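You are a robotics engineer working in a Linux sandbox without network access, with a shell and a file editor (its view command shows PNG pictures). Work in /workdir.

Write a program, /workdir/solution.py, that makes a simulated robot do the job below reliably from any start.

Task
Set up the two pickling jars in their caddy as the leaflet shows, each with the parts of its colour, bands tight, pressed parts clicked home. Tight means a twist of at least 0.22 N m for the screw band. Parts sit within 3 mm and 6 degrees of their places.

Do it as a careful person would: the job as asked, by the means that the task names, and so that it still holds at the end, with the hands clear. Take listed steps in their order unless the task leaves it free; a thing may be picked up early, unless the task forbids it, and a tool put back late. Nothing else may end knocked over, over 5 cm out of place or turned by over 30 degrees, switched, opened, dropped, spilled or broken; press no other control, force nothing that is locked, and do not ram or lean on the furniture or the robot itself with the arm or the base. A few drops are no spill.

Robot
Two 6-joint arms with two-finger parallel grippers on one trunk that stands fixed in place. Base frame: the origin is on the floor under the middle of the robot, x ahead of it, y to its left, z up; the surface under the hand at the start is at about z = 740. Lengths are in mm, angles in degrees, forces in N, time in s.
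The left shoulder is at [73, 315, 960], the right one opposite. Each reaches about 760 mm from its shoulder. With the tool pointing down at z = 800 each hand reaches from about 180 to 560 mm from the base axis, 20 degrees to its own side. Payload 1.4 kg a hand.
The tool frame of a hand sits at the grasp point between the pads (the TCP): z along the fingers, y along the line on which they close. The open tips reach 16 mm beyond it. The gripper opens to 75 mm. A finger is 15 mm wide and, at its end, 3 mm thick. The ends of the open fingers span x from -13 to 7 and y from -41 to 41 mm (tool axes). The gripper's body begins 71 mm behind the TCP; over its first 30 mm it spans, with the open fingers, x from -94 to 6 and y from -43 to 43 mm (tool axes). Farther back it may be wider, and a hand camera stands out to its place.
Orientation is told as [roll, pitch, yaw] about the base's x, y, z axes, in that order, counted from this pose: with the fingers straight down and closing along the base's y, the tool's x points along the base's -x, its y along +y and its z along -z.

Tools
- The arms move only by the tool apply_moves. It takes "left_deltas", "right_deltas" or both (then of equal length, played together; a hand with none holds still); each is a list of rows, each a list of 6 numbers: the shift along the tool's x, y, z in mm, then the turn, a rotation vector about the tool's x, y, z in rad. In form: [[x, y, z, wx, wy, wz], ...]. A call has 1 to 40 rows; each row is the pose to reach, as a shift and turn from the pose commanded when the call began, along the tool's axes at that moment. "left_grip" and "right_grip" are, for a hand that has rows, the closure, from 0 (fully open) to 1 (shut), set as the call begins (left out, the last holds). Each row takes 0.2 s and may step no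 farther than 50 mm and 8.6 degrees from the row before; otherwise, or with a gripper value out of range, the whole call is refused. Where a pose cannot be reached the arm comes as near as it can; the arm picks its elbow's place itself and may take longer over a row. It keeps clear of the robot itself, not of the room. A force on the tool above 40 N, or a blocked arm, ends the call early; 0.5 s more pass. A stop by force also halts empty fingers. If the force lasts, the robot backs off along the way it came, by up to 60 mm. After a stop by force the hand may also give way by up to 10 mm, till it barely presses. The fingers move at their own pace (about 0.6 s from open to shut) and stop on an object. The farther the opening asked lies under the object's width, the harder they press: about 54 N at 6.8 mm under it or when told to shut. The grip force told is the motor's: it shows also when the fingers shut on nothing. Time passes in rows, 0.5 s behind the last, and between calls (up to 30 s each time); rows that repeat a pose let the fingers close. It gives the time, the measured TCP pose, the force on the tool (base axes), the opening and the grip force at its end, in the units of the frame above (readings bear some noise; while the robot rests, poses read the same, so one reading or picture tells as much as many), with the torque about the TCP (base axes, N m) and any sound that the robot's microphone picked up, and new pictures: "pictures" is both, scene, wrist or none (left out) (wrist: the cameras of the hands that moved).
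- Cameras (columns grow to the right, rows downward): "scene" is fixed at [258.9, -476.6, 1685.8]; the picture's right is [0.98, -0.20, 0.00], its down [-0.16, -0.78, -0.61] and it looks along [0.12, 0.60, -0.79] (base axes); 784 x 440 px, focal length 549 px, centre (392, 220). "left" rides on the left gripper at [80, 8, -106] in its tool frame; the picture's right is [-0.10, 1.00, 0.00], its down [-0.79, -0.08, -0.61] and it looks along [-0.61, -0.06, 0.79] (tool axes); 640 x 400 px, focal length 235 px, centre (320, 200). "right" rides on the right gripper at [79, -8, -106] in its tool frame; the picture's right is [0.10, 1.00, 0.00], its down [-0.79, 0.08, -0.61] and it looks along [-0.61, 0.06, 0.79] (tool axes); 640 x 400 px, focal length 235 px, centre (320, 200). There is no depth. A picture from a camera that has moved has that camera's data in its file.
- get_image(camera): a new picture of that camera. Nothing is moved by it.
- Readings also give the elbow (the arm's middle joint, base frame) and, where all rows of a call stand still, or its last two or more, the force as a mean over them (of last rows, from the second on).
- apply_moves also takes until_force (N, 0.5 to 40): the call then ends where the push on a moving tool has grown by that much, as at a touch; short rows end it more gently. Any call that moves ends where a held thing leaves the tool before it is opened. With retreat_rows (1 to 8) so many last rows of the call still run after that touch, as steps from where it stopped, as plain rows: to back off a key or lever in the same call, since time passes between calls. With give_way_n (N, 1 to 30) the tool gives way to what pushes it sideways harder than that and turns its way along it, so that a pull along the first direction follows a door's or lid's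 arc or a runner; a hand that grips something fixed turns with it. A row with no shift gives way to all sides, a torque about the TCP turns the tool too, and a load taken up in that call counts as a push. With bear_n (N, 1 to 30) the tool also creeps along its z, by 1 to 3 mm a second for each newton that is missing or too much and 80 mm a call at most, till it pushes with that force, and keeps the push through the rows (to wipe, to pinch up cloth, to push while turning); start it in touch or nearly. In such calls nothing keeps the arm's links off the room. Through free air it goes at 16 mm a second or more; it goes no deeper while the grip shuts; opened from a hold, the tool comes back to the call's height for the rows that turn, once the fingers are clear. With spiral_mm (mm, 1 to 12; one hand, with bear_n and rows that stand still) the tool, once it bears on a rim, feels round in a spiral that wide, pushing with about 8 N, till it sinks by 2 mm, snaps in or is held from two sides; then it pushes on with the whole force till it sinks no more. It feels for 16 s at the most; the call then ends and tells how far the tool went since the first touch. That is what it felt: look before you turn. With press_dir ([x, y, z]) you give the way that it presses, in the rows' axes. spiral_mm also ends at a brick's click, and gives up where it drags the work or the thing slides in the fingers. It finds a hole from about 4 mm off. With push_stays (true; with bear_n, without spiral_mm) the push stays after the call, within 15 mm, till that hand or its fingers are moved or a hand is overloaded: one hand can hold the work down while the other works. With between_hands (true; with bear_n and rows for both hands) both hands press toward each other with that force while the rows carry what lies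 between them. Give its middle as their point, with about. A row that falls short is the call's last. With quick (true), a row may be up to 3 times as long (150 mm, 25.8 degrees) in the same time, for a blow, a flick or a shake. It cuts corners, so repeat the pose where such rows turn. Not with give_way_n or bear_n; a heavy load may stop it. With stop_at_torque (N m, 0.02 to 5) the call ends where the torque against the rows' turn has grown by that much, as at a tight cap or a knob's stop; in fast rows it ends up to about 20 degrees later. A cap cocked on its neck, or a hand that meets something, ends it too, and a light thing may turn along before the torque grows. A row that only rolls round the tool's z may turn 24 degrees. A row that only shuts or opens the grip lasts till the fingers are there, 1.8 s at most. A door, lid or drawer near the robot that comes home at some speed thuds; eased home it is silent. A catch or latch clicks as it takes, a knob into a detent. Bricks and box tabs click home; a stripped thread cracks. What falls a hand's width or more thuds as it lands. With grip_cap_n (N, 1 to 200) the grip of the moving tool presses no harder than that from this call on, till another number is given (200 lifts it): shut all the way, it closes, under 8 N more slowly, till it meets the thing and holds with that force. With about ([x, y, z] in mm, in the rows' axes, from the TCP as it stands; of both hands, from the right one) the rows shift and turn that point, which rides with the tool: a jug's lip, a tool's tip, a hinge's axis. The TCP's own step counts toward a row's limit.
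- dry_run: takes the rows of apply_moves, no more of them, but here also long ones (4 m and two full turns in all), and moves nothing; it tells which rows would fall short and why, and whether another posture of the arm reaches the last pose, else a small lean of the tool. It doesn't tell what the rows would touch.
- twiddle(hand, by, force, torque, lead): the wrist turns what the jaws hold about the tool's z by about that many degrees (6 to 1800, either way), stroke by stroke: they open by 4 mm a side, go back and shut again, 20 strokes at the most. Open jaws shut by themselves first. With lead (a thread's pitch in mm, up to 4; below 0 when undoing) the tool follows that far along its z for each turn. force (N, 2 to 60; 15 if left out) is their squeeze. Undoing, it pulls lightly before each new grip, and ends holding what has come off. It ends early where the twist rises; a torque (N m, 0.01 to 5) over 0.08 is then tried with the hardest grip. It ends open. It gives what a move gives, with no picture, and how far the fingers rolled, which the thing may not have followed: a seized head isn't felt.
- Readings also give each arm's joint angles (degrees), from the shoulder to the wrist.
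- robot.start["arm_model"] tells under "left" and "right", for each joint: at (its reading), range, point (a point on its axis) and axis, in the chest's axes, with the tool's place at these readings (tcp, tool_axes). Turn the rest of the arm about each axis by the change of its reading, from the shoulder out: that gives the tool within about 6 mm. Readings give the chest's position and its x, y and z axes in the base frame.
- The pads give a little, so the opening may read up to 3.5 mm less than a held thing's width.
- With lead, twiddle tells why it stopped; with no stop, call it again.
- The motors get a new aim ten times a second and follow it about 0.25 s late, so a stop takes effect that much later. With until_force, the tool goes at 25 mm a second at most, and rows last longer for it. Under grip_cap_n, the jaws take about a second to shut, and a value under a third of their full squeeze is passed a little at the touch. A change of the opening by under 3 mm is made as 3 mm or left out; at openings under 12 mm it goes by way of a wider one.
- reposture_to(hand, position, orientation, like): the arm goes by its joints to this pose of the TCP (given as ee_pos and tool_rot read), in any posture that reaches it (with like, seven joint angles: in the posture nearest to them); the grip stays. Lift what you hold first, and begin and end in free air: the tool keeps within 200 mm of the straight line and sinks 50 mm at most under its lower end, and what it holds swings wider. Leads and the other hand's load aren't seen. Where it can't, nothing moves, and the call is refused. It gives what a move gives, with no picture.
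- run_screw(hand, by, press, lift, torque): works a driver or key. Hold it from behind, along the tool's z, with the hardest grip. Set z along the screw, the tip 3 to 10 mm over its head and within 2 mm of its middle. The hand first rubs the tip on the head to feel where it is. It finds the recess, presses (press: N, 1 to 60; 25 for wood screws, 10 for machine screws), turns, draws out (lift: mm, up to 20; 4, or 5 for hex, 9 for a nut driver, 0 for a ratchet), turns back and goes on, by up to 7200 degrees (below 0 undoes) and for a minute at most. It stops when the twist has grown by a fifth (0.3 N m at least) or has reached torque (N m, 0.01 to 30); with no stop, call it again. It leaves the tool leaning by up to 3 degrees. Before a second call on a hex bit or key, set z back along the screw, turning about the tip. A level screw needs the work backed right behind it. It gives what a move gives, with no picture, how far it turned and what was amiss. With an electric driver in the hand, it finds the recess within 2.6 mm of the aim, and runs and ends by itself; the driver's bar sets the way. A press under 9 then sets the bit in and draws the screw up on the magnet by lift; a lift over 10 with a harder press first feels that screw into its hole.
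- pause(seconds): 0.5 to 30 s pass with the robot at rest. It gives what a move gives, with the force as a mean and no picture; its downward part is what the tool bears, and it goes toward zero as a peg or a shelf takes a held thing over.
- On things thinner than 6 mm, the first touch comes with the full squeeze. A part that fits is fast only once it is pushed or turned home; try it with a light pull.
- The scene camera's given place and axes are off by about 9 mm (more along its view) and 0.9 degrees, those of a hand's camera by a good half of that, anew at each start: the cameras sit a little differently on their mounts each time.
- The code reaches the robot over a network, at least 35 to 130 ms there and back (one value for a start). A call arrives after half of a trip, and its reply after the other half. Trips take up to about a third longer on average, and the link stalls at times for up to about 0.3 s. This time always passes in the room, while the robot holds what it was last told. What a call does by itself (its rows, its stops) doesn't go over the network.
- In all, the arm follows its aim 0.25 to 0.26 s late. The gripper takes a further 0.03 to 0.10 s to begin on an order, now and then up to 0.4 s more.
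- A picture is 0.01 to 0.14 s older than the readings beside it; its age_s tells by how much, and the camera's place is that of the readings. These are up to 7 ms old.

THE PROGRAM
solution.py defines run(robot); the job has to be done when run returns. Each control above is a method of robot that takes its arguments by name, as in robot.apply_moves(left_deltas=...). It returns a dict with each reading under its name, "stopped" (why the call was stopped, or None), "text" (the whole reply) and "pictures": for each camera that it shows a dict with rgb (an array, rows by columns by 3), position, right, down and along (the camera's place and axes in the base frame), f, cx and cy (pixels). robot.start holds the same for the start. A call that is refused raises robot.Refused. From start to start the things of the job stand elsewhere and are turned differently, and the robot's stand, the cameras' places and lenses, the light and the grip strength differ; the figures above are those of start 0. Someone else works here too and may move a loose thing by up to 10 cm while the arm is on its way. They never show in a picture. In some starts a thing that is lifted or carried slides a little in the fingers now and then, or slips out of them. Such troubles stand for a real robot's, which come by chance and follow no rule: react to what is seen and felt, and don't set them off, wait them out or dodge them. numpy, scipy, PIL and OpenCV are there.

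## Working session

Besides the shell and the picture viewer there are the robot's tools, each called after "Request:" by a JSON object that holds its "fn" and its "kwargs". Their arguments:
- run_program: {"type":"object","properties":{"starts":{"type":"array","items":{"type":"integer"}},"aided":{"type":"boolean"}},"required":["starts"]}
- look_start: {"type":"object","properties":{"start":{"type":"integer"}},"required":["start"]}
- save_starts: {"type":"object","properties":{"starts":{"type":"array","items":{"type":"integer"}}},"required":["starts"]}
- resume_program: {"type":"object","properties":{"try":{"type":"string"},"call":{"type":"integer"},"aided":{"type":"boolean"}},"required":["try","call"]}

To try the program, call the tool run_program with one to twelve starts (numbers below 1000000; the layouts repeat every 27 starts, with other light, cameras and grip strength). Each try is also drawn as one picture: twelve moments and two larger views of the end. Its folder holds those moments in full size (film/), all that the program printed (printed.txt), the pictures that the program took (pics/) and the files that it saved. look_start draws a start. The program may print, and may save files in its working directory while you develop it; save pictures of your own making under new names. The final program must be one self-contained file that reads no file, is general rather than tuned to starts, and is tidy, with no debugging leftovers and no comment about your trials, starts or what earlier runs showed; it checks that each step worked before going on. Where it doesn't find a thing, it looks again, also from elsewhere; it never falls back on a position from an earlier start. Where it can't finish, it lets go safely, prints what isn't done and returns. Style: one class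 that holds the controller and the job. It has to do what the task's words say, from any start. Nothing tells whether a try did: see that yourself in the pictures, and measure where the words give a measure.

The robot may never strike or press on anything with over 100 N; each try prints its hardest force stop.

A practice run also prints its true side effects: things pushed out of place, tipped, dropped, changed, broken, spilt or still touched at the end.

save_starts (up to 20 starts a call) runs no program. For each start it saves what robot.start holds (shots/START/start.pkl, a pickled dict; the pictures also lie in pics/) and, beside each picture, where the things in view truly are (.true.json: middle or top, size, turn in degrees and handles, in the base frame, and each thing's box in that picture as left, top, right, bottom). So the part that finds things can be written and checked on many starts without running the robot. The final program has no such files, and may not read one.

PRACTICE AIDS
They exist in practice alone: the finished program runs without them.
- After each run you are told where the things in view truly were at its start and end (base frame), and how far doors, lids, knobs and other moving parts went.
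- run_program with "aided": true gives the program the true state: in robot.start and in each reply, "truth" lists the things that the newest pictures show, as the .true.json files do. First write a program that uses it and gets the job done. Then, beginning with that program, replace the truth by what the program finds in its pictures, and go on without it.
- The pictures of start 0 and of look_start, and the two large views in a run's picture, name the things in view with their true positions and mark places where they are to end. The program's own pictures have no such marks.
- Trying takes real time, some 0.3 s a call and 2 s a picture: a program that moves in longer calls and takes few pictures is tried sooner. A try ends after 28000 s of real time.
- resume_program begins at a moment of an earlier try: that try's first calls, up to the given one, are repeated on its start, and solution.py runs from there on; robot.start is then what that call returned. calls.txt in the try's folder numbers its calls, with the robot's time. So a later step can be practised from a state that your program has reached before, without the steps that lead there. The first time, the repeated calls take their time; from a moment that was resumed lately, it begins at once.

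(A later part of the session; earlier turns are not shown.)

```bash
cd /workdir; grep -E 'MISHAP|==|plan' runs/039_start79/log.txt | tail -32 | cut -c1-200; tail -12 runs/039_start79/printed.txt; for s in 80 89; do echo "### $s"; awk '/== p.bell/,/DONE p.bell/' runs/039_start$s/log.txt | cut -c1-200 | tail -50; done
```

```text
== p.band at call 623 t 977.8 real 37747
 plan p.band right cost 22.4 held -> RELAY [ 456. -498.  760.] yaw -25 lean -36 (1.2s)
MISHAP [624] p.band: stopped in row 31 (right hand): the arm was blocked; the commanded pose is now the measured one ['g', 'set_down', 'travel', 'follow', 'send']
== p.band at call 628 t 990.3 real 37796
 plan p.band right cost 22.5 held -> RELAY [ 396. -240.  760.] yaw 5 lean -36 (1.1s)
MISHAP [629] p.band: stopped in row 19 (right hand): the arm was blocked; the commanded pose is now the measured one ['g', 'set_down', 'travel', 'follow', 'send']
== p.band at call 633 t 999.9 real 37828
 plan p.band right cost 22.7 held -> RELAY [397. -22. 760.] yaw 35 lean -36 (1.2s)
MISHAP [637] p.band: stopped in row 11 (right hand): the arm was blocked (hand on something outside); the commanded pose is now the measured one ['g', 'set_down', 'g', 'settle', 'glide', 'glide', 'fol
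== p.band at call 641 t 1019.1 real 37898
 plan p.band left cost inf [460.  17. 831.] yaw -89 lean -168 -> seat [583.   5. 860.] yaw -56 lean -52 (1.0s)
MISHAP [641] p.band: it can't be taken on with this grasp []
== p.band at call 644 t 1022.9 real 37910
 plan p.band left cost inf [460.  18. 831.] yaw -90 lean -168 -> seat [583.   5. 860.] yaw -56 lean -52 (1.0s)
MISHAP [644] p.band: it can't be taken on with this grasp []
== p.band at call 647 t 1026.8 real 37922
 plan p.band left cost inf [459.  18. 831.] yaw -90 lean -168 -> seat [583.   5. 860.] yaw -56 lean -52 (1.0s)
MISHAP [647] p.band: it can't be taken on with this grasp []
== p.band at call 650 t 1030.6 real 37933
 plan p.band left cost inf [459.  18. 830.] yaw -90 lean -167 -> seat [583.   5. 860.] yaw -56 lean -52 (0.9s)
MISHAP [650] p.band: it can't be taken on with this grasp []
== p.band at call 653 t 1034.3 real 37947
 plan p.band left cost inf [459.  17. 830.] yaw -90 lean -167 -> seat [583.   5. 860.] yaw -56 lean -52 (1.0s)
MISHAP [653] p.band: it can't be taken on with this grasp []
== p.band at call 656 t 1038.2 real 37959
 plan p.band left cost inf [459.  17. 830.] yaw -90 lean -167 -> seat [583.   5. 860.] yaw -56 lean -52 (1.0s)
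MISHAP [656] p.band: it can't be taken on with this grasp []
== p.band at call 659 t 1042.1 real 37973
 plan p.band left cost inf [459.  18. 830.] yaw -90 lean -167 -> seat [583.   5. 860.] yaw -56 lean -52 (1.0s)
MISHAP [659] p.band: it can't be taken on with this grasp []
 plan p.band left cost inf [459.  17. 830.] yaw -90 lean -167 -> seat [586.   8. 860.] yaw -26 lean -52 (1.0s)
== end at call 664 t 1057.6 real 38020
purple band: stopped in row 31 (right hand): the arm was blocked; the commanded pose is now the measured one
purple band: stopped in row 19 (right hand): the arm was blocked; the commanded pose is now the measured one
purple band: stopped in row 11 (right hand): the arm was blocked (hand on something outside); the commanded pose is now the measured one
purple band: it can't be taken on with this grasp
purple band: it can't be taken on with this grasp
purple band: it can't be taken on with this grasp
purple band: it can't be taken on with this grasp
purple band: it can't be taken on with this grasp
purple band: it can't be taken on with this grasp
purple band: it can't be taken on with this grasp
purple band: there is no place to put it down
Not done: purple band, orange band, purple grommet, orange grommet, purple airlock, orange airlock, purple bell, orange bell, purple cap, orange cap, tamper
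### 80
   look 818: p.airlock(187,0.78,0.63) p.bell(75,1.00,0.51) off [-0.8 -1.3 36. ] tilt 0.5
    glide 819 miss [-0.41  0.24 -0.93] 0.3 F [ 1.8 -0.7  0.3]
    glide 820 miss [0.77 0.28 0.37] 0.3 F [ 0.7 -0.1 -0.8]
    glide 821 miss [0.67 0.44 1.23] 0.4 F [ 0.5 -0.1  0.3]
    glide 822 miss [ 0.36 -0.16  0.35] 0.3 F [-0.7  0.2 -1.5]
  settle [818-822] 0.7 1.5 off [ 0.5  0.3 37.9] tilt 0.2 F [-0.7  0.2 -1.5] Mz -0.02 w 20.6
   look 823: p.lid!(29,1.00,0.34) p.airlock(187,0.77,0.63) p.bell(75,1.00,0.53) off [ 0.4  0.  38. ] tilt 0.3
    glide 824 miss [0.27 0.39 5.81] 0.8 F [ 0.9 -0.1 -0.1]
  bear [824-826] 3 off [ 0.7  1.1 31.5] tilt 0.8 F [ 1.7  0.9 -0.7] Mz 0.0 w 20.6
    glide 827 miss [ 1.01  0.09 -2.53] 0.3 F [ 0.   0.3 -0.1]
  settle [826-827] 2 4 off [ 0.8  0.8 40.5] tilt 0.3 F [ 0.   0.3 -0.1] Mz 0.04 w 20.6
    glide 828 miss [ 1.66  0.28 -0.39] 0.3 F [1.4 0.9 0.4]
    glide 829 miss [-0.96 -0.22 -4.19] 0.5 F [1.5 1.1 0. ]
    glide 830 miss [-1.41 -0.37 -3.84] 0.6 F [ 0.6 -0.9 -1.3]
    glide 831 miss [ 0.08 -0.43  0.39] 0.1 F [ 0.3  0.6 -0.5]
  settle [827-831] 0.7 1.5 off [-0.2 -1.3 37.9] tilt 0.1 F [ 0.3  0.6 -0.5] Mz 0.01 w 20.6
   look 832: p.airlock(187,0.80,0.64) p.bell(75,1.00,0.58) off [-1.2 -1.7 37.8] tilt 0.2
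    glide 833 miss [ 1.35 -0.15  6.18] 1.1 F [-0.9 -0.1  0. ]
  bear [833-835] 3 off [ 0.4  0.1 30.9] tilt 1.0 F [ 0.2 -0.7  0.4] Mz 0.01 w 20.6
    glide 836 miss [-0.52 -0.33 -3.64] 0.2 F [-1.8 -1.1 -1. ]
  settle [835-836] 2 4 off [-0.  -0.7 39.4] tilt 0.1 F [-1.8 -1.1 -1. ] Mz -0.01 w 20.6
    glide 837 miss [1.75 0.19 4.71] 0.7 F [-0.8 -0.8  0.3]
    glide 838 miss [1.14 0.04 2.46] 0.6 F [ 0.3 -0.5  0.9]
    glide 839 miss [ 0.51 -0.11  1.42] 0.4 F [ 1.  -0.4  0.5]
    glide 840 miss [-0.08 -0.49 -0.07] 0.3 F [-2.4 -1.4 -0.4]
  settle [836-840] 0.7 1.5 off [ 1.8 -0.4 37.4] tilt 0.3 F [-2.4 -1.4 -0.4] Mz 0.01 w 20.6
   look 841: p.airlock(186,0.78,0.64) o.airlock!(47,0.69,0.35) p.bell(77,0.97,0.75) off [ 0.8 -3.7 38.9] tilt 5.4
    glide 842 miss [ 0.04  0.58 -4.73] 0.5 F [2.1 0.9 0.4]
    glide 843 miss [ 0.22  0.31 -1.94] 0.2 F [ 0.3  1.4 -0.3]
    glide 844 miss [ 0.31  0.04 -2.  ] 0.2 F [ 0.8  0.8 -0.2]
    glide 845 miss [ 0.16 -0.37 -0.09] 0.1 F [ 0.1  0.2 -1.1]
  settle [841-845] 0.7 1.5 off [ 1.7 -0.1 37.4] tilt 0.0 F [ 0.1  0.2 -1.1] Mz -0.01 w 20.6
   look 846: p.airlock(187,0.79,0.63) p.bell(77,0.92,0.72) off [ 1.   0.  37.2] tilt 0.2
    glide 847 miss [ 0.5  -0.94  2.05] 0.3 F [ 0.  -0.4  0.2]
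    glide 848 miss [ 0.32 -1.45  1.08] 0.3 F [0.7 0.6 0.7]
    glide 849 miss [-0.08 -0.79  0.44] 0.2 F [-0.5  0.7  0. ]
    glide 850 miss [-0.09 -0.79  0.32] 0.1 F [-1.  -0.3  0.1]
    glide 851 miss [-0.03 -0.64  0.15] 0.2 F [-0.7 -0.2  0.8]
  settle [847-851] 0.7 1.5 off [ 0.9  0.3 35.1] tilt 0.1 F [-0.7 -0.2  0.8] Mz 0.03 w 20.6
   look 852: p.airlock(195,0.75,0.64) p.bell(77,0.92,0.69) off [ 1.6 -0.1 35. ] tilt 0.2
    glide 853 miss [ 0.14 -1.37  0.15] 0.2 F [-0.4 -1.2  0.3]
    glide 854 miss [-0.14 -0.79  0.04] 0.1 F [-0.8 -0.1  0.3]
    glide 855 miss [-0.18 -0.33 -0.67] 0.2 F [-1.5 -0.7 -0.2]
  settle [852-855] 0.7 1.5 off [ 0.5  0.3 34.2] tilt 0.1 F [-1.5 -0.7 -0.2] Mz 0.02 w 20.6
   look 856: p.airlock(195,0.77,0.69) p.bell(77,0.90,0.78) off [ 0.3  0.2 34.1] tilt 0.2
  insert [797-856] off [ 0.3  0.2 34.1] tilt 0.2 F [-1.5 -0.7 -0.2] Mz 0.02 w 20.6
   look 859: p.airlock(155,0.67,0.59) p.bell(91,1.00,0.60)
  leave [856-859]  F [-0.5 -0.7 -0.2] Mz -0.01 w 32.5
== p.bell at call 859 t 1321.2 real 38434
 DONE p.bell [-0.5 -2.4  0.6] tilt 1.1 
### 89
== p.bell at call 642 t 1118.4 real 38162
 plan p.bell left cost 0.3 [413. 434. 781.] yaw 15 lean -20 -> seat [486. 322. 928.] yaw -1 lean -20 (0.1s)
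   look 645: p.bell(71,0.99,0.75)
    glide 646 miss [1.63 1.51 2.13] 0.4 F [-0.9 -1.  -0.1]
  settle [645-646] 3 10  F [-0.9 -1.  -0.1] Mz 0.03 w 37.7
    glide 647 miss [-0.59  0.32 -0.08] 0.1 F [ 0.1 -1.1  0.3]
   look 648: p.grommet!(20,0.78,0.28) p.bell(90,0.94,0.68)
    glide 649 miss [-0.75  0.26 -0.41] 0.2 F [-0.4 -0.5  0.3]
  settle [648-649] 1.0 0.9 6  F [-0.4 -0.5  0.3] Mz -0.01 w 37.7
  close_on [648-651]  F [-0.8  0.   0.6] Mz -0.01 w 20.7
    glide 652 miss [-1.75 -0.84 -3.54] 0.6 F [ 0.8  0.5 -2. ]
   look 653: p.bell(90,0.95,0.77)
 plan p.bell left cost 0.2 held -> seat [487. 322. 927.] yaw -1 lean -21 (0.0s)
   look 655: p.lid!(20,1.00,0.35) p.airlock(162,0.70,0.72) p.bell(90,0.93,0.72) off [-0.1  0.1 52.4] tilt 0.1
    glide 656 miss [-1.28 -0.37 -2.47] 0.5 F [-0.4  0.6 -0.5]
  settle [655-656] 2 4 off [-1.6 -0.4 40.5] tilt 0.5 F [-0.4  0.6 -0.5] Mz -0.01 w 20.7
    glide 657 miss [-1.55 -0.17 -2.68] 0.6 F [1.2 0.4 1. ]
    glide 658 miss [ 0.17 -0.07 -2.07] 0.1 F [1.2 0.1 0. ]
    glide 659 miss [ 0.17 -0.06 -1.93] 0.1 F [-0.5  1.  -0.3]
    glide 660 miss [-0.12  0.12 -1.85] 0.2 F [ 0.9 -0.1 -0.3]
  settle [656-660] 0.7 1.5 off [-0.2  0.2 35.6] tilt 0.2 F [ 0.9 -0.1 -0.3] Mz -0.01 w 20.7
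   look 661: p.airlock(156,0.67,0.72) p.bell(90,0.98,0.72) off [-0.3  0.1 35.1] tilt 0.4
    glide 662 miss [-1.5  -0.03 -2.5 ] 0.6 F [1.7 0.3 0.8]
    glide 663 miss [-1.56  0.01 -0.21] 0.3 F [ 1.6  0.2 -0.5]
    glide 664 miss [-1.22  0.14 -0.06] 0.1 F [1.9 0.2 0.2]
    glide 665 miss [-1.91 -0.01 -0.29] 0.0 F [ 0.1 -0.8  0.8]
    glide 666 miss [-1.98 -0.88  0.02] 0.4 F [-0.9  0.3  0. ]
    glide 667 miss [-1.99 -0.16 -0.04] 0.1 F [-0.1  0.3  0.2]
    glide 668 miss [-1.93 -0.43 -1.52] 0.4 F [-2.5 -0.7 -1.2]
  settle [664-668] 0.7 1.5 off [-1.4 -0.6 10.6] tilt 0.4 F [-2.5 -0.7 -1.2] Mz 0.0 w 20.7
   look 669: p.lid(30,1.00,0.40) p.band(165,0.89,0.87) p.airlock(126,0.67,0.80) p.bell(90,0.93,0.74) off [-1.3 -0.5 10.7] tilt 0.5
    glide 670 miss [ 1.17  0.61 -0.45] 0.2 F [-0.5  0.4  0.9]
    glide 671 miss [-0.38  0.25 -2.26] 0.3 F [2.9 0.2 0.8]
    glide 672 miss [-0.61  0.17 -2.31] 0.4 F [ 0.6 -0.3 -0.8]
    glide 673 miss [-0.12  0.03 -2.15] 0.4 F [-0.4 -0.7 -0.5]
  settle [669-673] 0.7 1.5 off [ 0.5 -0.1 10. ] tilt 0.3 F [-0.4 -0.7 -0.5] Mz 0.04 w 20.7
   look 674: p.lid(33,1.00,0.46) p.band(169,0.89,0.86) p.airlock(132,0.65,0.78) p.bell(90,0.96,0.75) off [ 0.2 -0.5  9.6] tilt 0.4
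  insert [653-674] off [ 0.2 -0.5  9.6] tilt 0.4 F [-0.4 -0.7 -0.5] Mz 0.04 w 20.7
    glide 677 miss [-0.82 -1.03 -0.91] 0.6 F [ 0.6  0.1 -0.3]
   look 678: p.airlock(130,0.60,0.72) p.bell(82,0.84,0.74)
  leave [674-678]  F [ 0.6  0.1 -0.3] Mz 0.03 w 31.6
== p.bell at call 678 t 1161.7 real 38225
 DONE p.bell [ 1.   1.6 -0.5] tilt 1.4 
```

```bash
cd /workdir; ls runs/039_start80 | grep -v 'look_\|state_'; cat dev/t18.py; grep -hE 'DONE ..bell|insert \[' runs/03[69]_start*/log.txt | grep -B1 'DONE ..bell' | grep -v '^--' | paste - - | sed -E 's/F \[.*w 2/ w 2/' | cut -c1-150
```

```text
calls.txt
film
film.png
log.txt
pics
printed.txt
solution.py
from lab import *
import re
# run: true (jar, weight, lid, bell) xy for purple, orange
D={'035_start65':[(498,-31,498,-31,499,-32,498,-31),(499,-167,498,-169,499,-167,498,-168)],
'035_start67':[(522,-24,523,-24,521,-24,521,-23),(502,-161,503,-160,502,-162,500,-162)],
'035_start68':[(499,268,498,269,498,268,498,267),(502,132,501,133,502,132,501,133)],
'035_start70':[(455,-174,454,-173,455,-174,454,-173),(472,-310,473,-310,472,-310,471,-309)],
'035_start71':[(453,14,452,16,452,14,451,14),(452,-122,452,-124,452,-123,451,-123)]}
exec(open('truths.py').read()) if os.path.exists('truths.py') else None
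R={'weight':[],'bell':[]}
for run,rows in D.items():
    L=open(f'/workdir/runs/{run}/log.txt').read()
    for col,r in zip('po',rows):
        r=np.reshape(r,(4,2))
        for kind,d in (('weight',r[1]-r[0]),('bell',r[3]-r[2])):
            n=[n for n in re.findall(r'look (\d+):.* %s\.%s\(.* off '%(col,kind),L)][-1]
            c,arm,v=replay(run,n); c.observe_all(v); h=arm.held; sup,seat=c.seat_of(h); S=c.pose(sup)@seat
            u=(S-c.pose(arm.camera))[:2,3]; u/=length(u); w=np.array([-u[1],u[0]]); e=(c.pose(h)-S)[:2,3]; m=c.middle(h)[:2]-S[:2,3]
            R[kind].append([d@u,d@w,m@u,m@w]); print(run[-2:],col,kind,arm.side,'u',u.round(1),'lean %.0f'%lean(c.pose(arm)),'true',np.round([d@u,d@w],1),'held est',np.round([m@u,m@w],1),'z %.1f tilt %.1f'%(c.offset(h)[2,3],tilt(c.offset(h))))
for k,v in R.items(): print(k,np.mean(v,0).round(2),np.std(v,0).round(2))
  insert [809-840] off [ 0.1 -0.1 12.7] tilt 0.3  w 20.7	 DONE o.bell [ 0.7 -0.5 -0.4] tilt 0.4 
  insert [859-895] off [-0.7 -0.5 16.2] tilt 0.1  w 20.7	 DONE p.bell [1.6 0.4 2. ] tilt 1.8 
  insert [665-687] off [ 0.8 -0.4 10.2] tilt 0.1  w 20.6	 DONE p.bell [0.5 1.  1.3] tilt 0.0 
  insert [707-738] off [-0.   0.9 12.6] tilt 0.0  w 20.6	 DONE o.bell [-0.6  0.4 -0.7] tilt 0.2 
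  insert [833-866] off [ 0.9  0.5 11.9] tilt 0.1  w 20.6	 DONE p.bell [-0.   0.1 -0.2] tilt 0.4 
  insert [882-923] off [ 1.  -0.9 13. ] tilt 0.1  w 20.6	 DONE o.bell [ 0.3 -0.7  0.8] tilt 0.3 
  insert [921-936] off [ 0.3 -0.3 12. ] tilt 0.3  w 20.8	 DONE o.bell [ 0.3 -0.4 -0.3] tilt 0.3 
  insert [952-974] off [-0.1  0.7 13.7] tilt 0.1  w 20.8	 DONE p.bell [-0.1  0.2  0.1] tilt 0.4 
  insert [931-940] off [ 0.8  0.6 15.1] tilt 0.2  w 20.4	 DONE p.bell [ 0.5  1.  -0.8] tilt 0.5 
  insert [954-969] off [-0.   0.6 12.7] tilt 0.1  w 20.4	 DONE o.bell [ 0.2  0.7 -0.6] tilt 0.5 
  insert [846-865] off [ 0.   0.3 11.5] tilt 0.1  w 20.7	 DONE o.bell [-1.   0.2  0.6] tilt 0.3 
  insert [880-894] off [ 0.5 -0.7 13.3] tilt 0.1  w 20.5	 DONE p.bell [-0.6 -0.7  1. ] tilt 0.1 
  insert [717-734] off [ 0.8  0.3 14.1] tilt 0.1  w 20.8	 DONE p.bell [1.  1.2 0.9] tilt 1.3 
  insert [754-764] off [ 0.   0.1 12.4] tilt 0.1  w 20.8	 DONE o.bell [-0.7  0.3  0.4] tilt 0.8 
  insert [797-856] off [ 0.3  0.2 34.1] tilt 0.2  w 20.6	 DONE p.bell [-0.5 -2.4  0.6] tilt 1.1 
  insert [871-893] off [ 0.6 -0.5  8.3] tilt 0.2  w 20.6	 DONE o.bell [ 1.4 -1.8  0.5] tilt 0.8 
  insert [653-664] off [-0.3 -0.4 15.8] tilt 0.0  w 20.8	 DONE p.bell [-0.1 -0.5 -0.6] tilt 0.2 
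  insert [682-699] off [-0.2 -0.9 11.7] tilt 0.3  w 20.8	 DONE o.bell [-0.2 -1.  -0.9] tilt 0.6 
  insert [882-898] off [ 0.2 -0.4 11. ] tilt 0.3  w 20.8	 DONE p.bell [ 0.9  0.3 -0.1] tilt 0.5 
  insert [919-946] off [ 0.4  0.1 12.8] tilt 0.2  w 20.5	 DONE o.bell [0.2 0.1 0.3] tilt 0.2 
  insert [774-798] off [ 0.2 -1.6 11.7] tilt 0.1  w 20.8	 DONE p.bell [ 0.  -0.5  0.6] tilt 0.2 
  insert [813-825] off [-0.4 -0.9 16.8] tilt 0.2  w 20.5	 DONE o.bell [-0.3  0.1 -0.1] tilt 0.5 
  insert [749-764] off [ 0.4 -0.  13.1] tilt 0.1  w 20.6	 DONE o.bell [-0.   0.5  0.2] tilt 0.4 
  insert [778-792] off [ 0.4  0.1 12.4] tilt 0.2  w 20.6	 DONE p.bell [ 0.5  0.1 -0.1] tilt 0.4 
  insert [596-613] off [ 0.   0.1 11.5] tilt 0.1  w 20.7	 DONE o.bell [-0.2  0.2 -0.2] tilt 0.1 
  insert [628-651] off [ 1.1 -0.1 12.5] tilt 0.1  w 20.7	 DONE p.bell [ 0.2 -0.4 -0. ] tilt 0.4 
  insert [723-739] off [ 0.9  0.2 13. ] tilt 0.2  w 20.8	 DONE p.bell [-0.2  0.2 -0.2] tilt 0.4 
  insert [755-768] off [ 1.1  0.9 11.3] tilt 0.1  w 20.6	 DONE o.bell [ 0.9  1.1 -0.8] tilt 0.5 
  insert [694-707] off [ 0.6  0.2 13.3] tilt 0.1  w 20.8	 DONE p.bell [-0.6  1.  -0.1] tilt 0.4 
  insert [748-762] off [ 0.6  0.9 39.5] tilt 0.5  w 20.6	 DONE o.bell [-0.7  0.4  0.2] tilt 0.4 
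  insert [632-649] off [ 1.4  0.3 12. ] tilt 0.1  w 20.6	 DONE p.bell [ 1.1  0.3 -0.2] tilt 0.2 
  insert [664-678] off [ 1.4 -0.3 13.7] tilt 0.1  w 20.7	 DONE o.bell [ 1.1 -0.5 -0.6] tilt 0.3 
  insert [615-638] off [-0.2 -0.5 10.6] tilt 0.1  w 20.7	 DONE o.bell [-0.4  0.4  0.3] tilt 0.4 
  insert [653-674] off [ 0.2 -0.5  9.6] tilt 0.4  w 20.7	 DONE p.bell [ 1.   1.6 -0.5] tilt 1.4 
  insert [699-724] off [ 0.   1.3 12.4] tilt 0.3  w 20.5	 DONE p.bell [-0.6 -0.9  0.7] tilt 0.1 
  insert [747-769] off [ 1.6 -0.4 14. ] tilt 0.1  w 20.5	 DONE o.bell [ 0.6 -0.1  0.3] tilt 0.4 
```

```bash
cd /workdir; grep -E '== p.bell|plan p.bell|MISHAP|close_on|look (79|80)[0-9]' runs/039_start80/log.txt | tail -22 | cut -c1-200; cd dev; W=320 python zoom.py p.bell 45 039_start80:818 841 856 859 039_start89:674 678
```

```text
  close_on [584-588]  F [-1.7  0.4  0.8] Mz 0.0 w 31.1
  close_on [635-640] off [-0.1 -0.8  2. ] tilt 0.2 F [-0.3 -0.   0.1] Mz -0.01 w 31.8
  close_on [659-667]  F [ 0.7 -0.4 -0.3] Mz 0.03 w 32.2
MISHAP [685] o.airlock: stopped in row 5 (left hand): the arm was blocked; the commanded pose is now the measured one ['g', 'insert', '<genexpr>', 'sink', 'g', 'bear', 'send']
MISHAP [721] o.airlock: stopped in row 5 (left hand): the arm was blocked; the commanded pose is now the measured one ['g', 'insert', '<genexpr>', 'sink', 'g', 'bear', 'send']
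  close_on [748-752]  F [-0.7 -0.5  0.8] Mz -0.01 w 32.2
== p.bell at call 785 t 1235.8 real 38314
 plan p.bell right cost 12.0 [ 710. -106.  779.] yaw 65 lean -50 -> seat [ 553. -132.  925.] yaw 11 lean -50 (2.7s)
   look 792: p.bell(87,0.99,0.54)
  close_on [792-795]  F [ 0.9 -0.6  1.7] Mz -0.01 w 20.6
   look 797: p.bell(80,0.90,0.41)
 plan p.bell right cost 2.2 held -> seat [ 552. -135.  927.] yaw 11 lean -47 (0.0s)
   look 799: p.airlock(184,0.76,0.68) p.bell(81,0.92,0.40) off [ 0.9 -1.3 47.5] tilt 1.0
   look 803: p.lid!(33,1.00,0.32) p.airlock(184,0.79,0.73) p.bell(77,1.00,0.56) off [-2.6  0.2 37.6] tilt 7.6
   look 808: p.lid!(31,1.00,0.33) p.airlock(188,0.77,0.59) p.bell(75,1.00,0.52) off [ 0.5 -0.4 37.3] tilt 0.4
== p.bell at call 859 t 1321.2 real 38434
  close_on [865-869]  F [1.6 0.6 1.6] Mz -0.02 w 20.6
  close_on [903-910]  F [-1.2  0.1  1. ] Mz -0.01 w 37.8
  close_on [929-932]  F [-0.2 -1.   1.8] Mz -0.02 w 37.8
  close_on [966-970]  F [-0.7 -0.1  0.7] Mz 0.0 w 38.1
  close_on [997-1005]  F [-0.3  0.  -0.4] Mz 0.01 w 21.0
MISHAP [1077] .tamper: it doesn't go in ['g', 'insert']
```

View /workdir/v/a.png

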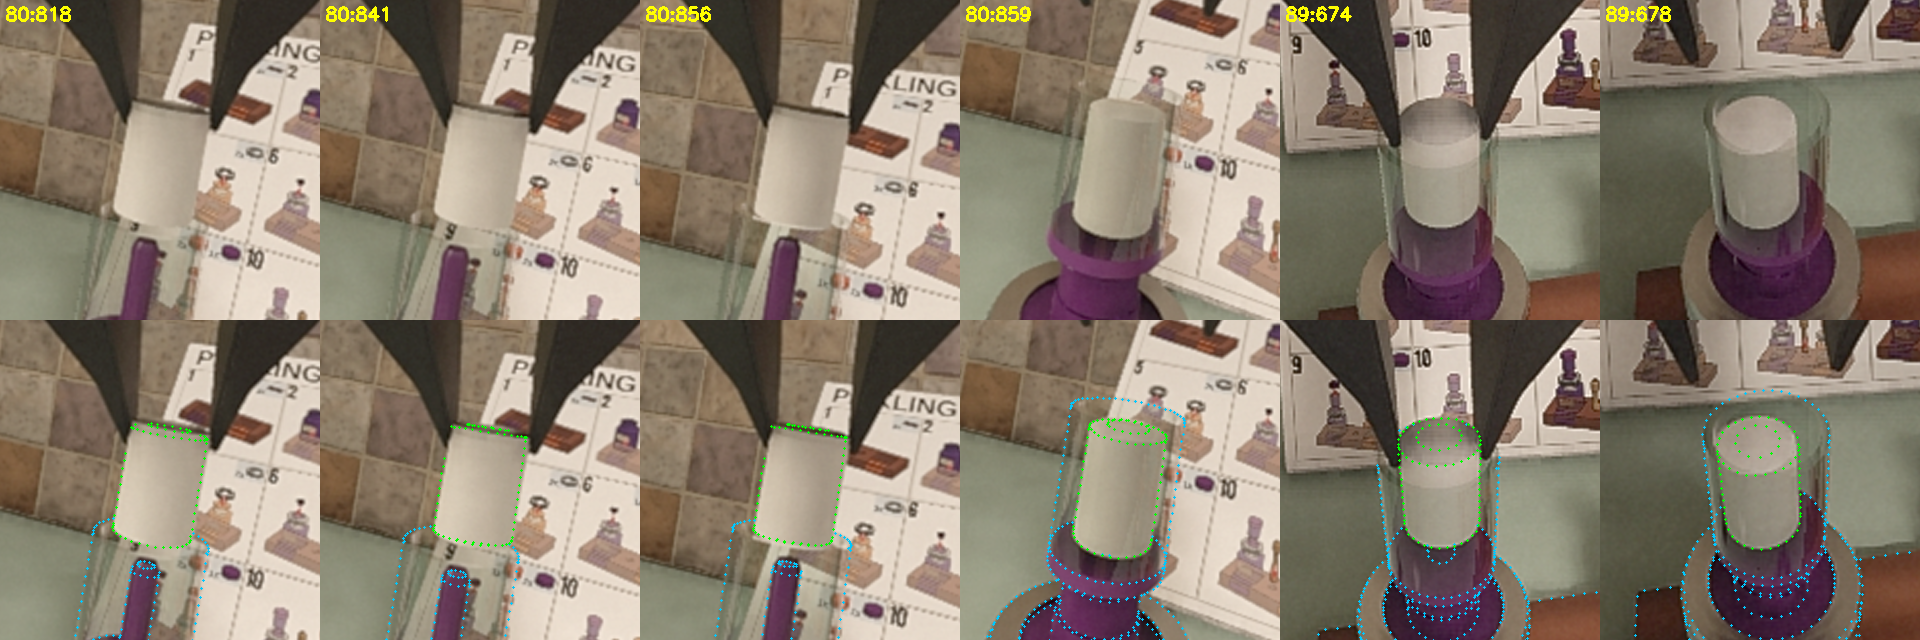

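```bash
cd /workdir; awk '/== o.airlock/,/DONE o.airlock/' runs/039_start80/log.txt | grep -v '^    glide' | cut -c1-190 | head -70; echo; awk '/== .tamper/,0' runs/039_start80/log.txt | grep -v '^    glide' | cut -c1-190 | head -60
```

```text
== o.airlock at call 30 t 59.5 real 36078
 plan o.airlock right cost 11.2 [ 645. -371.  765.] yaw -69 lean -30 -> RELAY [380. 125. 764.] yaw 89 lean -30 (4.8s)
   look 35: o.airlock(201,0.50,0.63)
  settle [35-38] 3 10  F [ 4.2 -0.3 -0.4] Mz 0.0 w 49.0
   look 40: o.airlock(219,0.31,0.60)
  settle [40-44] 1.0 0.9 6  F [-3.9 -0.9  0.7] Mz 0.03 w 49.0
  close_on [40-46]  F [1.9 0.4 1.3] Mz -0.02 w 31.8
   look 48: o.airlock(217,0.29,0.57)
 plan o.airlock right cost 9.1 held -> RELAY [380. 124. 765.] yaw 89 lean -30 (4.2s)
   look 51: o.airlock(217,0.14,0.59)
  settle [51-52] 3 3  F [-0.3  0.6  0.1] Mz -0.04 w 31.8
  settle [52-53] 3 1.5 2  F [0.1 0.9 1. ] Mz -0.01 w 31.8
  bear [53-55] 1  F [-2.2 -0.9  0.8] Mz 0.03 w 31.8
   look 59: o.airlock(204,0.34,0.49)
  set_down [48-59]  F [-0.4  0.4 -1.5] Mz -0.01 w 49.0
BARRED o.lid
== o.lid at call 59 t 138.8 real 36196
 plan o.lid left cost inf [ 645. -682.  762.] yaw -0 lean -60 -> seat [ 358. -575.  859.] yaw 83 lean -60 (0.1s)
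 drag o.lid [ 653. -682.  749.] right 10.9 [-50.  32.  -0.] z [ 0.69 -0.44 -0.57] x [ 0.54  0.84 -0.  ]
   look 65: o.lid(198,1.00,0.71)
  settle [65-66] 2 3  F [ 1.1 -0.9 -0.5] Mz 0.01 w 0.0
   look 67: o.lid(199,0.97,0.74)
  settle [67-69] 2.5 2.5 2  F [-3.   2.5  1.6] Mz -0.02 w 0.0
   look 76: o.lid(196,0.98,0.70)
  drag [59-76]  F [ 0.7 -0.7 -0.8] Mz -0.03 w 30.1
== p.jar at call 76 t 174.0 real 36240
 plan p.jar right cost 0.5 [ 446. -168.  848.] yaw 16 lean -20 -> seat [ 559. -133.  858.] yaw 29 lean -20 (0.1s)
   look 81: p.jar!(321,0.63,0.18)
MISHAP [81] p.jar: it isn't seen where it was ['pick', 'sight']
  recover [81-82]  F [-1.  -0.9 -1.1] Mz -0.01 w 66.1
== p.jar at call 82 t 191.8 real 36264
  inspect [ 450. -167.  791.]
   look 84:
 plan p.jar right cost 1.4 [ 419. -154.  846.] yaw -10 lean -24 -> seat [ 558. -130.  858.] yaw -1 lean -20 (0.1s)
   look 87: p.jar(341,0.83,0.76) p.bell!(14,1.00,0.31)
  settle [87-88] 3 10  F [-1.7 -0.5 -0.6] Mz 0.0 w 66.1
   look 90: p.jar(373,0.82,0.72) o.bell!(39,1.00,0.34)
  settle [90-91] 1.0 0.9 6  F [-1.1  0.1  0.5] Mz -0.01 w 66.1
  close_on [90-93]  F [-0.   0.5  2.4] Mz -0.01 w 49.3
   look 95: p.jar(371,0.80,0.70)
 plan p.jar right cost 0.6 held -> seat [ 558. -130.  858.] yaw -1 lean -20 (0.0s)
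   look 97: p.jar(370,0.82,0.65) off [ 0.   0.8 42.8] tilt 0.1
  settle [97-100] 2 4 off [ 0.4  0.2 31.6] tilt 0.2 F [ 2.4  0.7 -3.2] Mz 0.0 w 49.3
  settle [100-101] 0.7 1.5 off [ 0.  -0.2 27.4] tilt 0.2 F [ 3.4  1.6 -3.9] Mz 0.01 w 49.3
   look 102: p.jar(369,0.85,0.69) off [ 0.4  0.2 26.9] tilt 0.3
  bear [105-107] 2 off [ 0.8  0.1 -0.6] tilt 0.1 F [-1.2  0.4  1.2] Mz 0.02 w 49.3
  insert [95-107] off [ 0.8  0.1 -0.6] tilt 0.1 F [-1.2  0.4  1.2] Mz 0.02 w 49.3
   look 111: p.jar(292,0.88,0.74)
  leave [107-111]  F [ 0.3  0.6 -0.4] Mz 0.02 w 60.5
== p.jar at call 111 t 234.8 real 36326
 DONE p.jar [-0.  -0.   0.2] tilt 0.1 [ 4.  0.  0. -2.]
== o.jar at call 111 t 234.8 real 36326
 plan o.jar right cost 0.6 [ 357. -563.  848.] yaw -67 lean -20 -> seat [ 555. -268.  858.] yaw 29 lean -20 (0.1s)
   look 114: o.jar(336,0.97,0.83)
  settle [114-114] 3 10  F [ 0.6 -1.1  0. ] Mz 0.0 w 66.5
   look 116: o.jar(385,0.98,0.77)
  settle [116-118] 1.0 0.9 6  F [-0.1 -0.7  0.8] Mz 0.0 w 66.5
  close_on [116-120]  F [ 0.1 -0.3  2. ] Mz 0.01 w 49.3
   look 122: o.jar(387,0.98,0.81)
 plan o.jar right cost 0.3 held -> seat [ 555. -268.  858.] yaw 29 lean -20 (0.0s)
   look 124: o.jar(388,0.82,0.73) off [ 0.7  1.3 39.9] tilt 0.0
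  settle [124-125] 2 4 off [ 0.5 -1.1 31.1] tilt 0.4 F [ 1.9  0.  -3.6] Mz 0.02 w 49.3
  settle [125-129] 0.7 1.5 off [-0.1  1.3 27. ] tilt 0.2 F [ 2.7 -0.3 -2.9] Mz 0.03 w 49.3
   look 130: o.jar(388,0.84,0.72) off [-0.1  1.6 27. ] tilt 0.3
  settle [130-131] 0.7 1.5 off [ 0.2  0.5 26.8] tilt 0.1 F [-1.8 -0.9 -3.8] Mz -0.02 w 49.3
   look 132: o.jar(390,0.83,0.72) off [ 0.1  0.4 26.8] tilt 0.1
  bear [134-136] 3 off [ 0.9 -1.3 -0.8] tilt 0.5 F [-0.5  0.2  0.4] Mz -0.01 w 49.3
  bear [137-139] 2 off [ 1.1 -1.3 -1.5] tilt 0.3 F [1.6 0.6 1.3] Mz 0.01 w 49.3
  insert [122-139] off [ 1.1 -1.3 -1.5] tilt 0.3 F [1.6 0.6 1.3] Mz 0.01 w 49.3
   look 143: o.jar(264,0.90,0.70)

== .tamper at call 992 t 1509.7 real 38713
 plan .tamper right cost 1.9 [ 448. -309.  852.] yaw -0 lean -25 -> seat [ 555. -199.  850.] yaw -2 lean -25 (0.1s)
   look 995: p.lid!(23,0.97,0.33) .tamper(137,0.96,0.59)
  settle [995-995] 3 10  F [ 0.5 -0.5 -0.7] Mz -0.02 w 31.8
   look 997: .tamper(157,0.95,0.60)
  settle [997-1003] 1.0 0.9 6  F [ 0.1 -0.3 -1.1] Mz 0.01 w 31.8
  close_on [997-1005]  F [-0.3  0.  -0.4] Mz 0.01 w 21.0
   look 1007: p.lid!(23,0.97,0.23) .tamper(181,0.84,0.59)
 plan .tamper right cost 1.9 held -> seat [ 555. -199.  849.] yaw -2 lean -26 (0.0s)
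   look 1009: p.lid(39,1.00,0.48) o.lid(44,1.00,0.50) p.band(200,0.87,0.82) o.band(201,0.80,0.83) p.grommet(27,1.00,0.45) o.grommet(26,1.00,0.87) p.airlock(110,0.64,0.76) o.airlock(117,0.59,
  settle [1009-1010] 2 4 off [ 0.3  1.  33.9] tilt 0.0 F [-0.3 -0.2  0.7] Mz -0.03 w 21.0
  settle [1010-1014] 0.7 1.5 off [ 1.6 -0.4 25.6] tilt 0.3 F [0.4 0.7 0.9] Mz -0.04 w 21.0
   look 1015: p.lid(44,1.00,0.68) o.lid(44,1.00,0.64) p.band(203,0.86,0.84) o.band(204,0.79,0.79) p.grommet(34,0.96,0.58) o.grommet(35,0.99,0.73) p.airlock(123,0.67,0.76) o.airlock(136,0.65,
  settle [1015-1019] 0.7 1.5 off [-0.5  0.4 26.9] tilt 0.1 F [-0.2 -0.3 -0.5] Mz -0.01 w 21.0
   look 1020: p.lid(44,1.00,0.57) o.lid(44,1.00,0.63) p.band(204,0.85,0.83) o.band(204,0.83,0.83) p.grommet(33,0.98,0.56) o.grommet(34,0.99,0.84) p.airlock(121,0.72,0.75) o.airlock(136,0.64,
  bear [1021-1023] 3 off [ 0.6  3.2 23.2] tilt 0.7 F [0.1 0.2 0.5] Mz 0.01 w 21.0
  bear [1023-1025] 6 off [ 0.7  4.5 23.7] tilt 0.8 F [1.6 0.2 0.6] Mz -0.04 w 21.0
  settle [1025-1026] 2 4 off [ 0.8  1.  31. ] tilt 0.1 F [-1.1  0.1 -0.9] Mz 0.01 w 21.0
  settle [1026-1030] 0.7 1.5 off [-0.2  2.2 27.9] tilt 0.3 F [ 0.7 -0.9 -0.2] Mz 0.0 w 21.0
   look 1031: p.lid(44,1.00,0.61) o.lid(44,1.00,0.51) p.band(204,0.87,0.85) o.band(204,0.85,0.86) p.grommet(32,0.99,0.52) o.grommet(34,0.98,0.68) p.airlock(121,0.72,0.78) o.airlock(136,0.64,
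  settle [1031-1033] 0.7 1.5 off [ 0.4  0.3 27.4] tilt 0.1 F [-0.5  0.1 -0.4] Mz -0.04 w 21.0
   look 1034: p.lid(44,1.00,0.53) o.lid(44,1.00,0.60) p.band(204,0.87,0.84) o.band(204,0.82,0.82) p.grommet(32,1.00,0.61) o.grommet(34,0.98,0.80) p.airlock(121,0.72,0.77) o.airlock(136,0.62,
  bear [1035-1037] 3 off [ 0.4  2.4 23.8] tilt 0.3 F [-1.1  0.1 -0.6] Mz -0.01 w 21.0
  bear [1037-1039] 6 off [ 0.4  1.6 23.7] tilt 0.1 F [-3.4 -0.5 -0.4] Mz 0.02 w 21.0
  settle [1039-1041] 2 4 off [ 0.7 -0.7 29.5] tilt 0.4 F [0.9 0.1 0.3] Mz -0.02 w 21.0
  settle [1041-1044] 0.7 1.5 off [-0.6 -0.8 26. ] tilt 0.2 F [1.4 0.2 0. ] Mz 0.04 w 21.0
   look 1045: p.lid(44,1.00,0.59) o.lid(44,1.00,0.61) p.band(202,0.85,0.86) o.band(204,0.82,0.85) p.grommet(34,0.97,0.60) o.grommet(36,0.99,0.74) p.airlock(124,0.70,0.76) o.airlock(129,0.63,
  bear [1046-1048] 3 off [-0.3  1.8 23.6] tilt 0.6 F [ 1.1  0.6 -1.3] Mz 0.0 w 21.0
  bear [1048-1050] 6 off [-0.2  2.5 24.1] tilt 0.5 F [2.2 0.8 0.1] Mz 0.0 w 21.0
  settle [1050-1051] 2 4 off [-0.1  1.9 32.1] tilt 0.2 F [-0.2  0.1 -0.6] Mz 0.02 w 21.0
  settle [1051-1055] 0.7 1.5 off [ 0.5  3.6 28. ] tilt 0.5 F [-0.1 -0.7 -0.7] Mz -0.01 w 21.0
   look 1056: p.lid(44,1.00,0.61) o.lid(44,1.00,0.55) p.band(203,0.90,0.84) o.band(204,0.83,0.82) p.grommet(34,0.99,0.45) o.grommet(34,0.99,0.84) p.airlock(123,0.70,0.74) o.airlock(136,0.65,
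  settle [1056-1060] 0.7 1.5 off [ 1.1  0.6 28. ] tilt 0.1 F [-0.8 -0.8 -1.2] Mz -0.02 w 21.0
   look 1061: p.lid(44,1.00,0.60) o.lid(44,1.00,0.61) p.band(205,0.87,0.85) o.band(204,0.82,0.84) p.grommet(32,0.99,0.57) o.grommet(34,0.98,0.81) p.airlock(122,0.67,0.84) o.airlock(138,0.62,
  bear [1062-1064] 3 off [ 1.4  2.6 23.2] tilt 0.5 F [-1.   0.7 -0.3] Mz -0.01 w 21.0
  bear [1064-1066] 6 off [ 2.5  2.6 23.7] tilt 0.4 F [ 1.  -0.6  0.3] Mz -0.03 w 21.0
  settle [1066-1067] 2 4 off [ 1.9  0.1 29. ] tilt 0.2 F [-1.3 -0.3 -0.9] Mz 0.02 w 21.0
  settle [1067-1071] 0.7 1.5 off [-1.   0.5 26.9] tilt 0.0 F [-1.5 -0.3 -1.1] Mz 0.03 w 21.0
   look 1072: p.lid(44,1.00,0.68) o.lid(44,1.00,0.61) p.band(202,0.90,0.85) o.band(204,0.81,0.85) p.grommet(34,0.96,0.59) o.grommet(36,0.99,0.74) p.airlock(124,0.71,0.80) o.airlock(129,0.64,
  bear [1073-1075] 3 off [-0.5  5.8 23.7] tilt 0.9 F [ 1.4 -0.4 -0.1] Mz 0.0 w 21.0
  bear [1075-1077] 6 off [-0.1  4.7 23.8] tilt 0.7 F [ 1.2 -0.5 -0.2] Mz -0.04 w 21.0
MISHAP [1077] .tamper: it doesn't go in ['g', 'insert']
  recover [1077-1082] off [ 1.   0.8 40.8] tilt 0.3 F [-0.2  0.  -1.3] Mz -0.02 w 21.0
== .tamper at call 1082 t 1604.2 real 38867
 plan .tamper right cost 5.0 held -> seat [ 554. -198.  849.] yaw -2 lean -26 (0.0s)
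   look 1084: p.lid(39,1.00,0.52) o.lid(45,1.00,0.52) p.band(200,0.88,0.79) o.band(202,0.84,0.86) p.grommet(28,1.00,0.52) o.grommet(27,1.00,0.69) p.airlock(112,0.63,0.75) o.airlock(117,0.61,
  settle [1084-1085] 2 4 off [ 0.8  1.3 34.4] tilt 0.4 F [1.6 0.2 0. ] Mz 0.0 w 21.0
  settle [1085-1089] 0.7 1.5 off [ 0.6  0.6 26. ] tilt 0.1 F [ 0.5  0.1 -0.5] Mz 0.01 w 21.0
   look 1090: p.lid(44,1.00,0.60) o.lid(44,1.00,0.52) p.band(203,0.88,0.85) o.band(204,0.83,0.87) p.grommet(34,0.98,0.60) o.grommet(37,0.98,0.78) p.airlock(126,0.69,0.73) o.airlock(136,0.62,
  settle [1090-1094] 0.7 1.5 off [ 0.2 -0.1 26.5] tilt 0.1 F [-0.3 -0.8 -0.8] Mz -0.03 w 21.0
   look 1095: p.lid(44,1.00,0.51) o.lid(44,1.00,0.70) p.band(202,0.88,0.84) o.band(204,0.82,0.85) p.grommet(32,0.97,0.58) o.grommet(37,0.99,0.71) p.airlock(125,0.71,0.80) o.airlock(129,0.64,
  bear [1096-1098] 3 off [ 0.6  3.3 23.4] tilt 0.7 F [-2.1  0.4 -0.7] Mz -0.01 w 21.0
  bear [1098-1100] 6 off [ 0.4  3.3 23.2] tilt 0.6 F [-1.1  0.   3.4] Mz -0.01 w 21.0
  settle [1100-1101] 2 4 off [ 1.   0.7 30.8] tilt 0.2 F [-0.1 -0.8 -0.5] Mz -0.03 w 21.0
  settle [1101-1103] 0.7 1.5 off [ 0.1  0.5 27.6] tilt 0.1 F [-0.8 -1.  -0.5] Mz -0.03 w 21.0
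   look 1104: p.lid(44,1.00,0.66) o.lid(44,1.00,0.64) p.band(202,0.87,0.82) o.band(204,0.84,0.86) p.grommet(32,0.98,0.62) o.grommet(35,0.98,0.79) p.airlock(123,0.70,0.79) o.airlock(129,0.63,
  bear [1105-1107] 3 off [ 1.3 -1.3 14.4] tilt 0.2 F [-1.2 -0.1 -0.3] Mz 0.01 w 21.0
  bear [1109-1111] 3 off [ 1.1 -0.9  0.1] tilt 0.1 F [-0.2  0.7  0. ] Mz 0.02 w 21.0
  bear [1111-1113] 2 off [ 1.3 -1.  -0.1] tilt 0.2 F [-3.   0.1  0.2] Mz -0.02 w 21.0
  insert [1082-1113] off [ 1.3 -1.  -0.1] tilt 0.2 F [-3.   0.1  0.2] Mz -0.02 w 21.0
```

```bash
cd /workdir; awk '/== o.airlock at call 6/,/DONE o.airlock/' runs/039_start80/log.txt | grep -v '^    glide' | cut -c1-190 | head -90
```

```text
== o.airlock at call 652 t 1050.0 real 38039
 plan o.airlock left cost 3.3 [379. 132. 766.] yaw -92 lean 5 -> seat [ 551. -259.  897.] yaw -49 lean -85 (0.1s)
   look 656: o.airlock(224,0.91,0.64)
  settle [656-657] 3 10  F [-0.5  1.4 -0.3] Mz 0.0 w 49.0
   look 659: o.airlock(269,0.86,0.64)
  settle [659-665] 1.0 0.9 6  F [ 0.2  0.5 -0.1] Mz 0.03 w 49.0
  close_on [659-667]  F [ 0.7 -0.4 -0.3] Mz 0.03 w 32.2
   look 669: o.airlock(273,0.87,0.71)
 plan o.airlock left cost 2.8 held -> seat [ 551. -260.  898.] yaw -49 lean -86 (0.0s)
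   look 672: o.lid(35,0.83,0.50) o.band(87,0.56,0.85) o.grommet(31,0.99,0.94) o.airlock(274,0.66,0.71) off [ 0.7  0.8 36.1] tilt 0.8
  settle [672-673] 2 4 off [-1.9 -0.2 22.6] tilt 0.5 F [ 0.2  0.6 -0.1] Mz -0.01 w 32.2
  settle [673-675] 0.7 1.5 off [-0.2 -0.6 18.5] tilt 0.1 F [-2.5  2.6 -0.3] Mz 0.01 w 32.2
   look 676: o.lid(31,0.86,0.51) o.band(113,0.38,0.88) o.grommet(31,0.99,0.87) o.airlock(273,0.61,0.64) off [ 1.2 -1.2 18.2] tilt 0.2
  settle [676-680] 0.7 1.5 off [-0.2  0.2 13.8] tilt 0.3 F [ 1.2 -2.8  0.1] Mz 0.0 w 32.2
   look 681: o.lid(27,0.89,0.71) o.band(116,0.31,0.83) o.grommet(29,0.99,1.00) o.airlock(240,0.53,0.60) off [-0.2  0.3 13.4] tilt 0.3
  bear [682-684] 3 off [ 0.   0.6 11.5] tilt 0.2 F [-1.3  2.3  0. ] Mz 0.02 w 32.2
   [685] stopped in row 5 (left hand): the arm was blocked; the commanded pose is now the measured one
MISHAP [685] o.airlock: stopped in row 5 (left hand): the arm was blocked; the commanded pose is now the measured one ['g', 'insert', '<genexpr>', 'sink', 'g', 'bear', 'send']
  recover [685-693] off [-3.4  3.6 27.4] tilt 2.7 F [ 0.6 -1.4  0.3] Mz 0.02 w 31.8
== o.airlock at call 693 t 1110.2 real 38117
 plan o.airlock left cost 4.6 held -> seat [ 549. -261.  898.] yaw -34 lean -85 (0.0s)
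   look 695: o.lid(36,0.94,0.70) o.band(160,0.30,0.76) o.grommet(29,1.00,0.93) o.airlock(273,0.66,0.65) off [-1.   2.2 30.7] tilt 0.9
  settle [695-697] 2 4 off [-0.3 -0.2 24.6] tilt 0.1 F [-1.  3.  1.] Mz 0.0 w 31.8
  settle [697-701] 0.7 1.5 off [-1.3 -0.7 15.1] tilt 0.3 F [0.2 0.  0.2] Mz -0.01 w 31.8
   look 702: o.lid(28,0.87,0.57) o.band(112,0.32,0.80) o.grommet(29,0.99,0.82) o.airlock(247,0.62,0.62) off [-1.  -1.2 15.2] tilt 0.3
  settle [702-706] 0.7 1.5 off [-1.2  0.7 14.3] tilt 0.7 F [ 1.5 -1.7 -1.5] Mz -0.04 w 31.8
   look 707: o.lid(29,0.81,0.47) o.band(112,0.43,0.83) o.grommet(29,0.97,1.00) o.airlock(243,0.60,0.64) off [ 0.9  2.3 15.2] tilt 0.5
  settle [707-711] 0.7 1.5 off [-0.1 -0.1 18.4] tilt 0.1 F [-0.5 -0.2 -1.2] Mz -0.04 w 31.8
   look 712: o.lid(28,0.84,0.54) o.band(113,0.38,0.83) o.grommet(29,0.98,0.90) o.airlock(272,0.60,0.63) off [-2.3 -1.4 18. ] tilt 0.4
  settle [712-716] 0.7 1.5 off [ 0.3 -0.  19.1] tilt 0.1 F [-2.6  3.   1. ] Mz -0.01 w 31.8
   look 717: o.lid(25,0.91,0.55) o.band!(103,0.16,0.54) o.grommet(31,0.97,1.00) o.airlock(272,0.62,0.62) off [ 1.5  1.3 19.5] tilt 0.2
  bear [718-720] 3 off [ 2.8  1.3 15.2] tilt 1.1 F [-2.1  2.2  0. ] Mz 0.01 w 31.8
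   [721] stopped in row 5 (left hand): the arm was blocked; the commanded pose is now the measured one
MISHAP [721] o.airlock: stopped in row 5 (left hand): the arm was blocked; the commanded pose is now the measured one ['g', 'insert', '<genexpr>', 'sink', 'g', 'bear', 'send']
  recover [721-728] off [ 1.4  3.1 27.8] tilt 0.5 F [ 0.2 -0.5 -1.1] Mz 0.02 w 31.8
== o.airlock at call 728 t 1141.9 real 38174
 plan o.airlock left cost 10.9 held -> RELAY [384.  13. 765.] yaw -62 lean 5 (4.5s)
   look 730: o.airlock(272,0.81,0.68)
  settle [730-732] 3 3  F [-1.3  0.2 -0.4] Mz -0.01 w 31.8
  settle [732-734] 3 1.5 2  F [ 1.1 -1.   1.1] Mz 0.01 w 31.8
  bear [734-736] 1  F [-1.3  1.7  0.8] Mz 0.0 w 31.8
   look 740: o.airlock(240,0.84,0.61) p.bell!(38,1.00,0.34)
  set_down [728-740]  F [-0.4 -0.8 -0.8] Mz 0.01 w 49.0
== o.airlock at call 740 t 1165.6 real 38208
 plan o.airlock right cost 4.0 [389.   8. 765.] yaw -61 lean 30 -> seat [ 547. -267.  903.] yaw -3 lean -60 (0.1s)
   look 745: o.airlock(228,0.80,0.64)
  settle [745-746] 3 10  F [ 0.3  0.  -0.4] Mz 0.02 w 48.6
   look 748: o.airlock(262,0.81,0.54)
  settle [748-750] 1.0 0.9 6  F [-2.  -1.3  0.4] Mz 0.0 w 48.6
  close_on [748-752]  F [-0.7 -0.5  0.8] Mz -0.01 w 32.2
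   look 754: o.airlock(283,0.79,0.61)
 plan o.airlock right cost 1.3 held -> seat [ 548. -267.  903.] yaw -3 lean -61 (0.0s)
   look 757: o.lid(44,0.83,0.71) o.band(178,0.86,0.84) o.grommet(76,0.92,0.67) o.airlock(283,0.52,0.60) off [-3.6 -2.5 30.4] tilt 0.6
  settle [757-758] 2 4 off [-1.1 -1.4 21.8] tilt 0.7 F [ 0.  -0.1  0. ] Mz -0.01 w 32.2
  settle [758-762] 0.7 1.5 off [-0.9 -0.  16.4] tilt 0.2 F [-0.7 -0.1 -0.3] Mz 0.03 w 32.2
   look 763: p.lid!(27,0.98,0.35) o.lid(51,0.68,0.68) o.band(204,0.82,0.83) o.grommet(70,0.73,0.65) o.airlock(283,0.58,0.55) off [-1.1 -0.9 16. ] tilt 0.2
  settle [763-766] 0.7 1.5 off [ 0.5 -0.5 17.7] tilt 0.2 F [-0.7  1.1 -0.9] Mz 0.01 w 32.2
   look 767: o.lid(51,0.78,0.66) o.band(202,0.84,0.83) o.grommet(74,0.76,0.68) o.airlock(283,0.55,0.59) off [ 0.3 -0.7 17.6] tilt 0.2
  bear [768-770] 3 off [-0.2 -1.1  6.5] tilt 0.4 F [-0.3 -0.2 -0.8] Mz -0.01 w 32.2
  insert [754-770] off [-0.2 -1.1  6.5] tilt 0.4 F [-0.3 -0.2 -0.8] Mz -0.01 w 32.2
   [779] heard: snap
  press [770-781] off [ 0.  -0.   0.7] tilt 1.0 F [-0.8  0.1  0.1] Mz -0.02 w 32.2
   look 785: o.grommet(31,0.99,0.69) o.airlock(220,0.76,0.63)
  leave [781-785]  F [-0.5 -0.4 -0.6] Mz -0.01 w 43.0
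== o.airlock at call 785 t 1235.8 real 38314
 DONE o.airlock [0.3 0.2 0.4] tilt 0.8 
```

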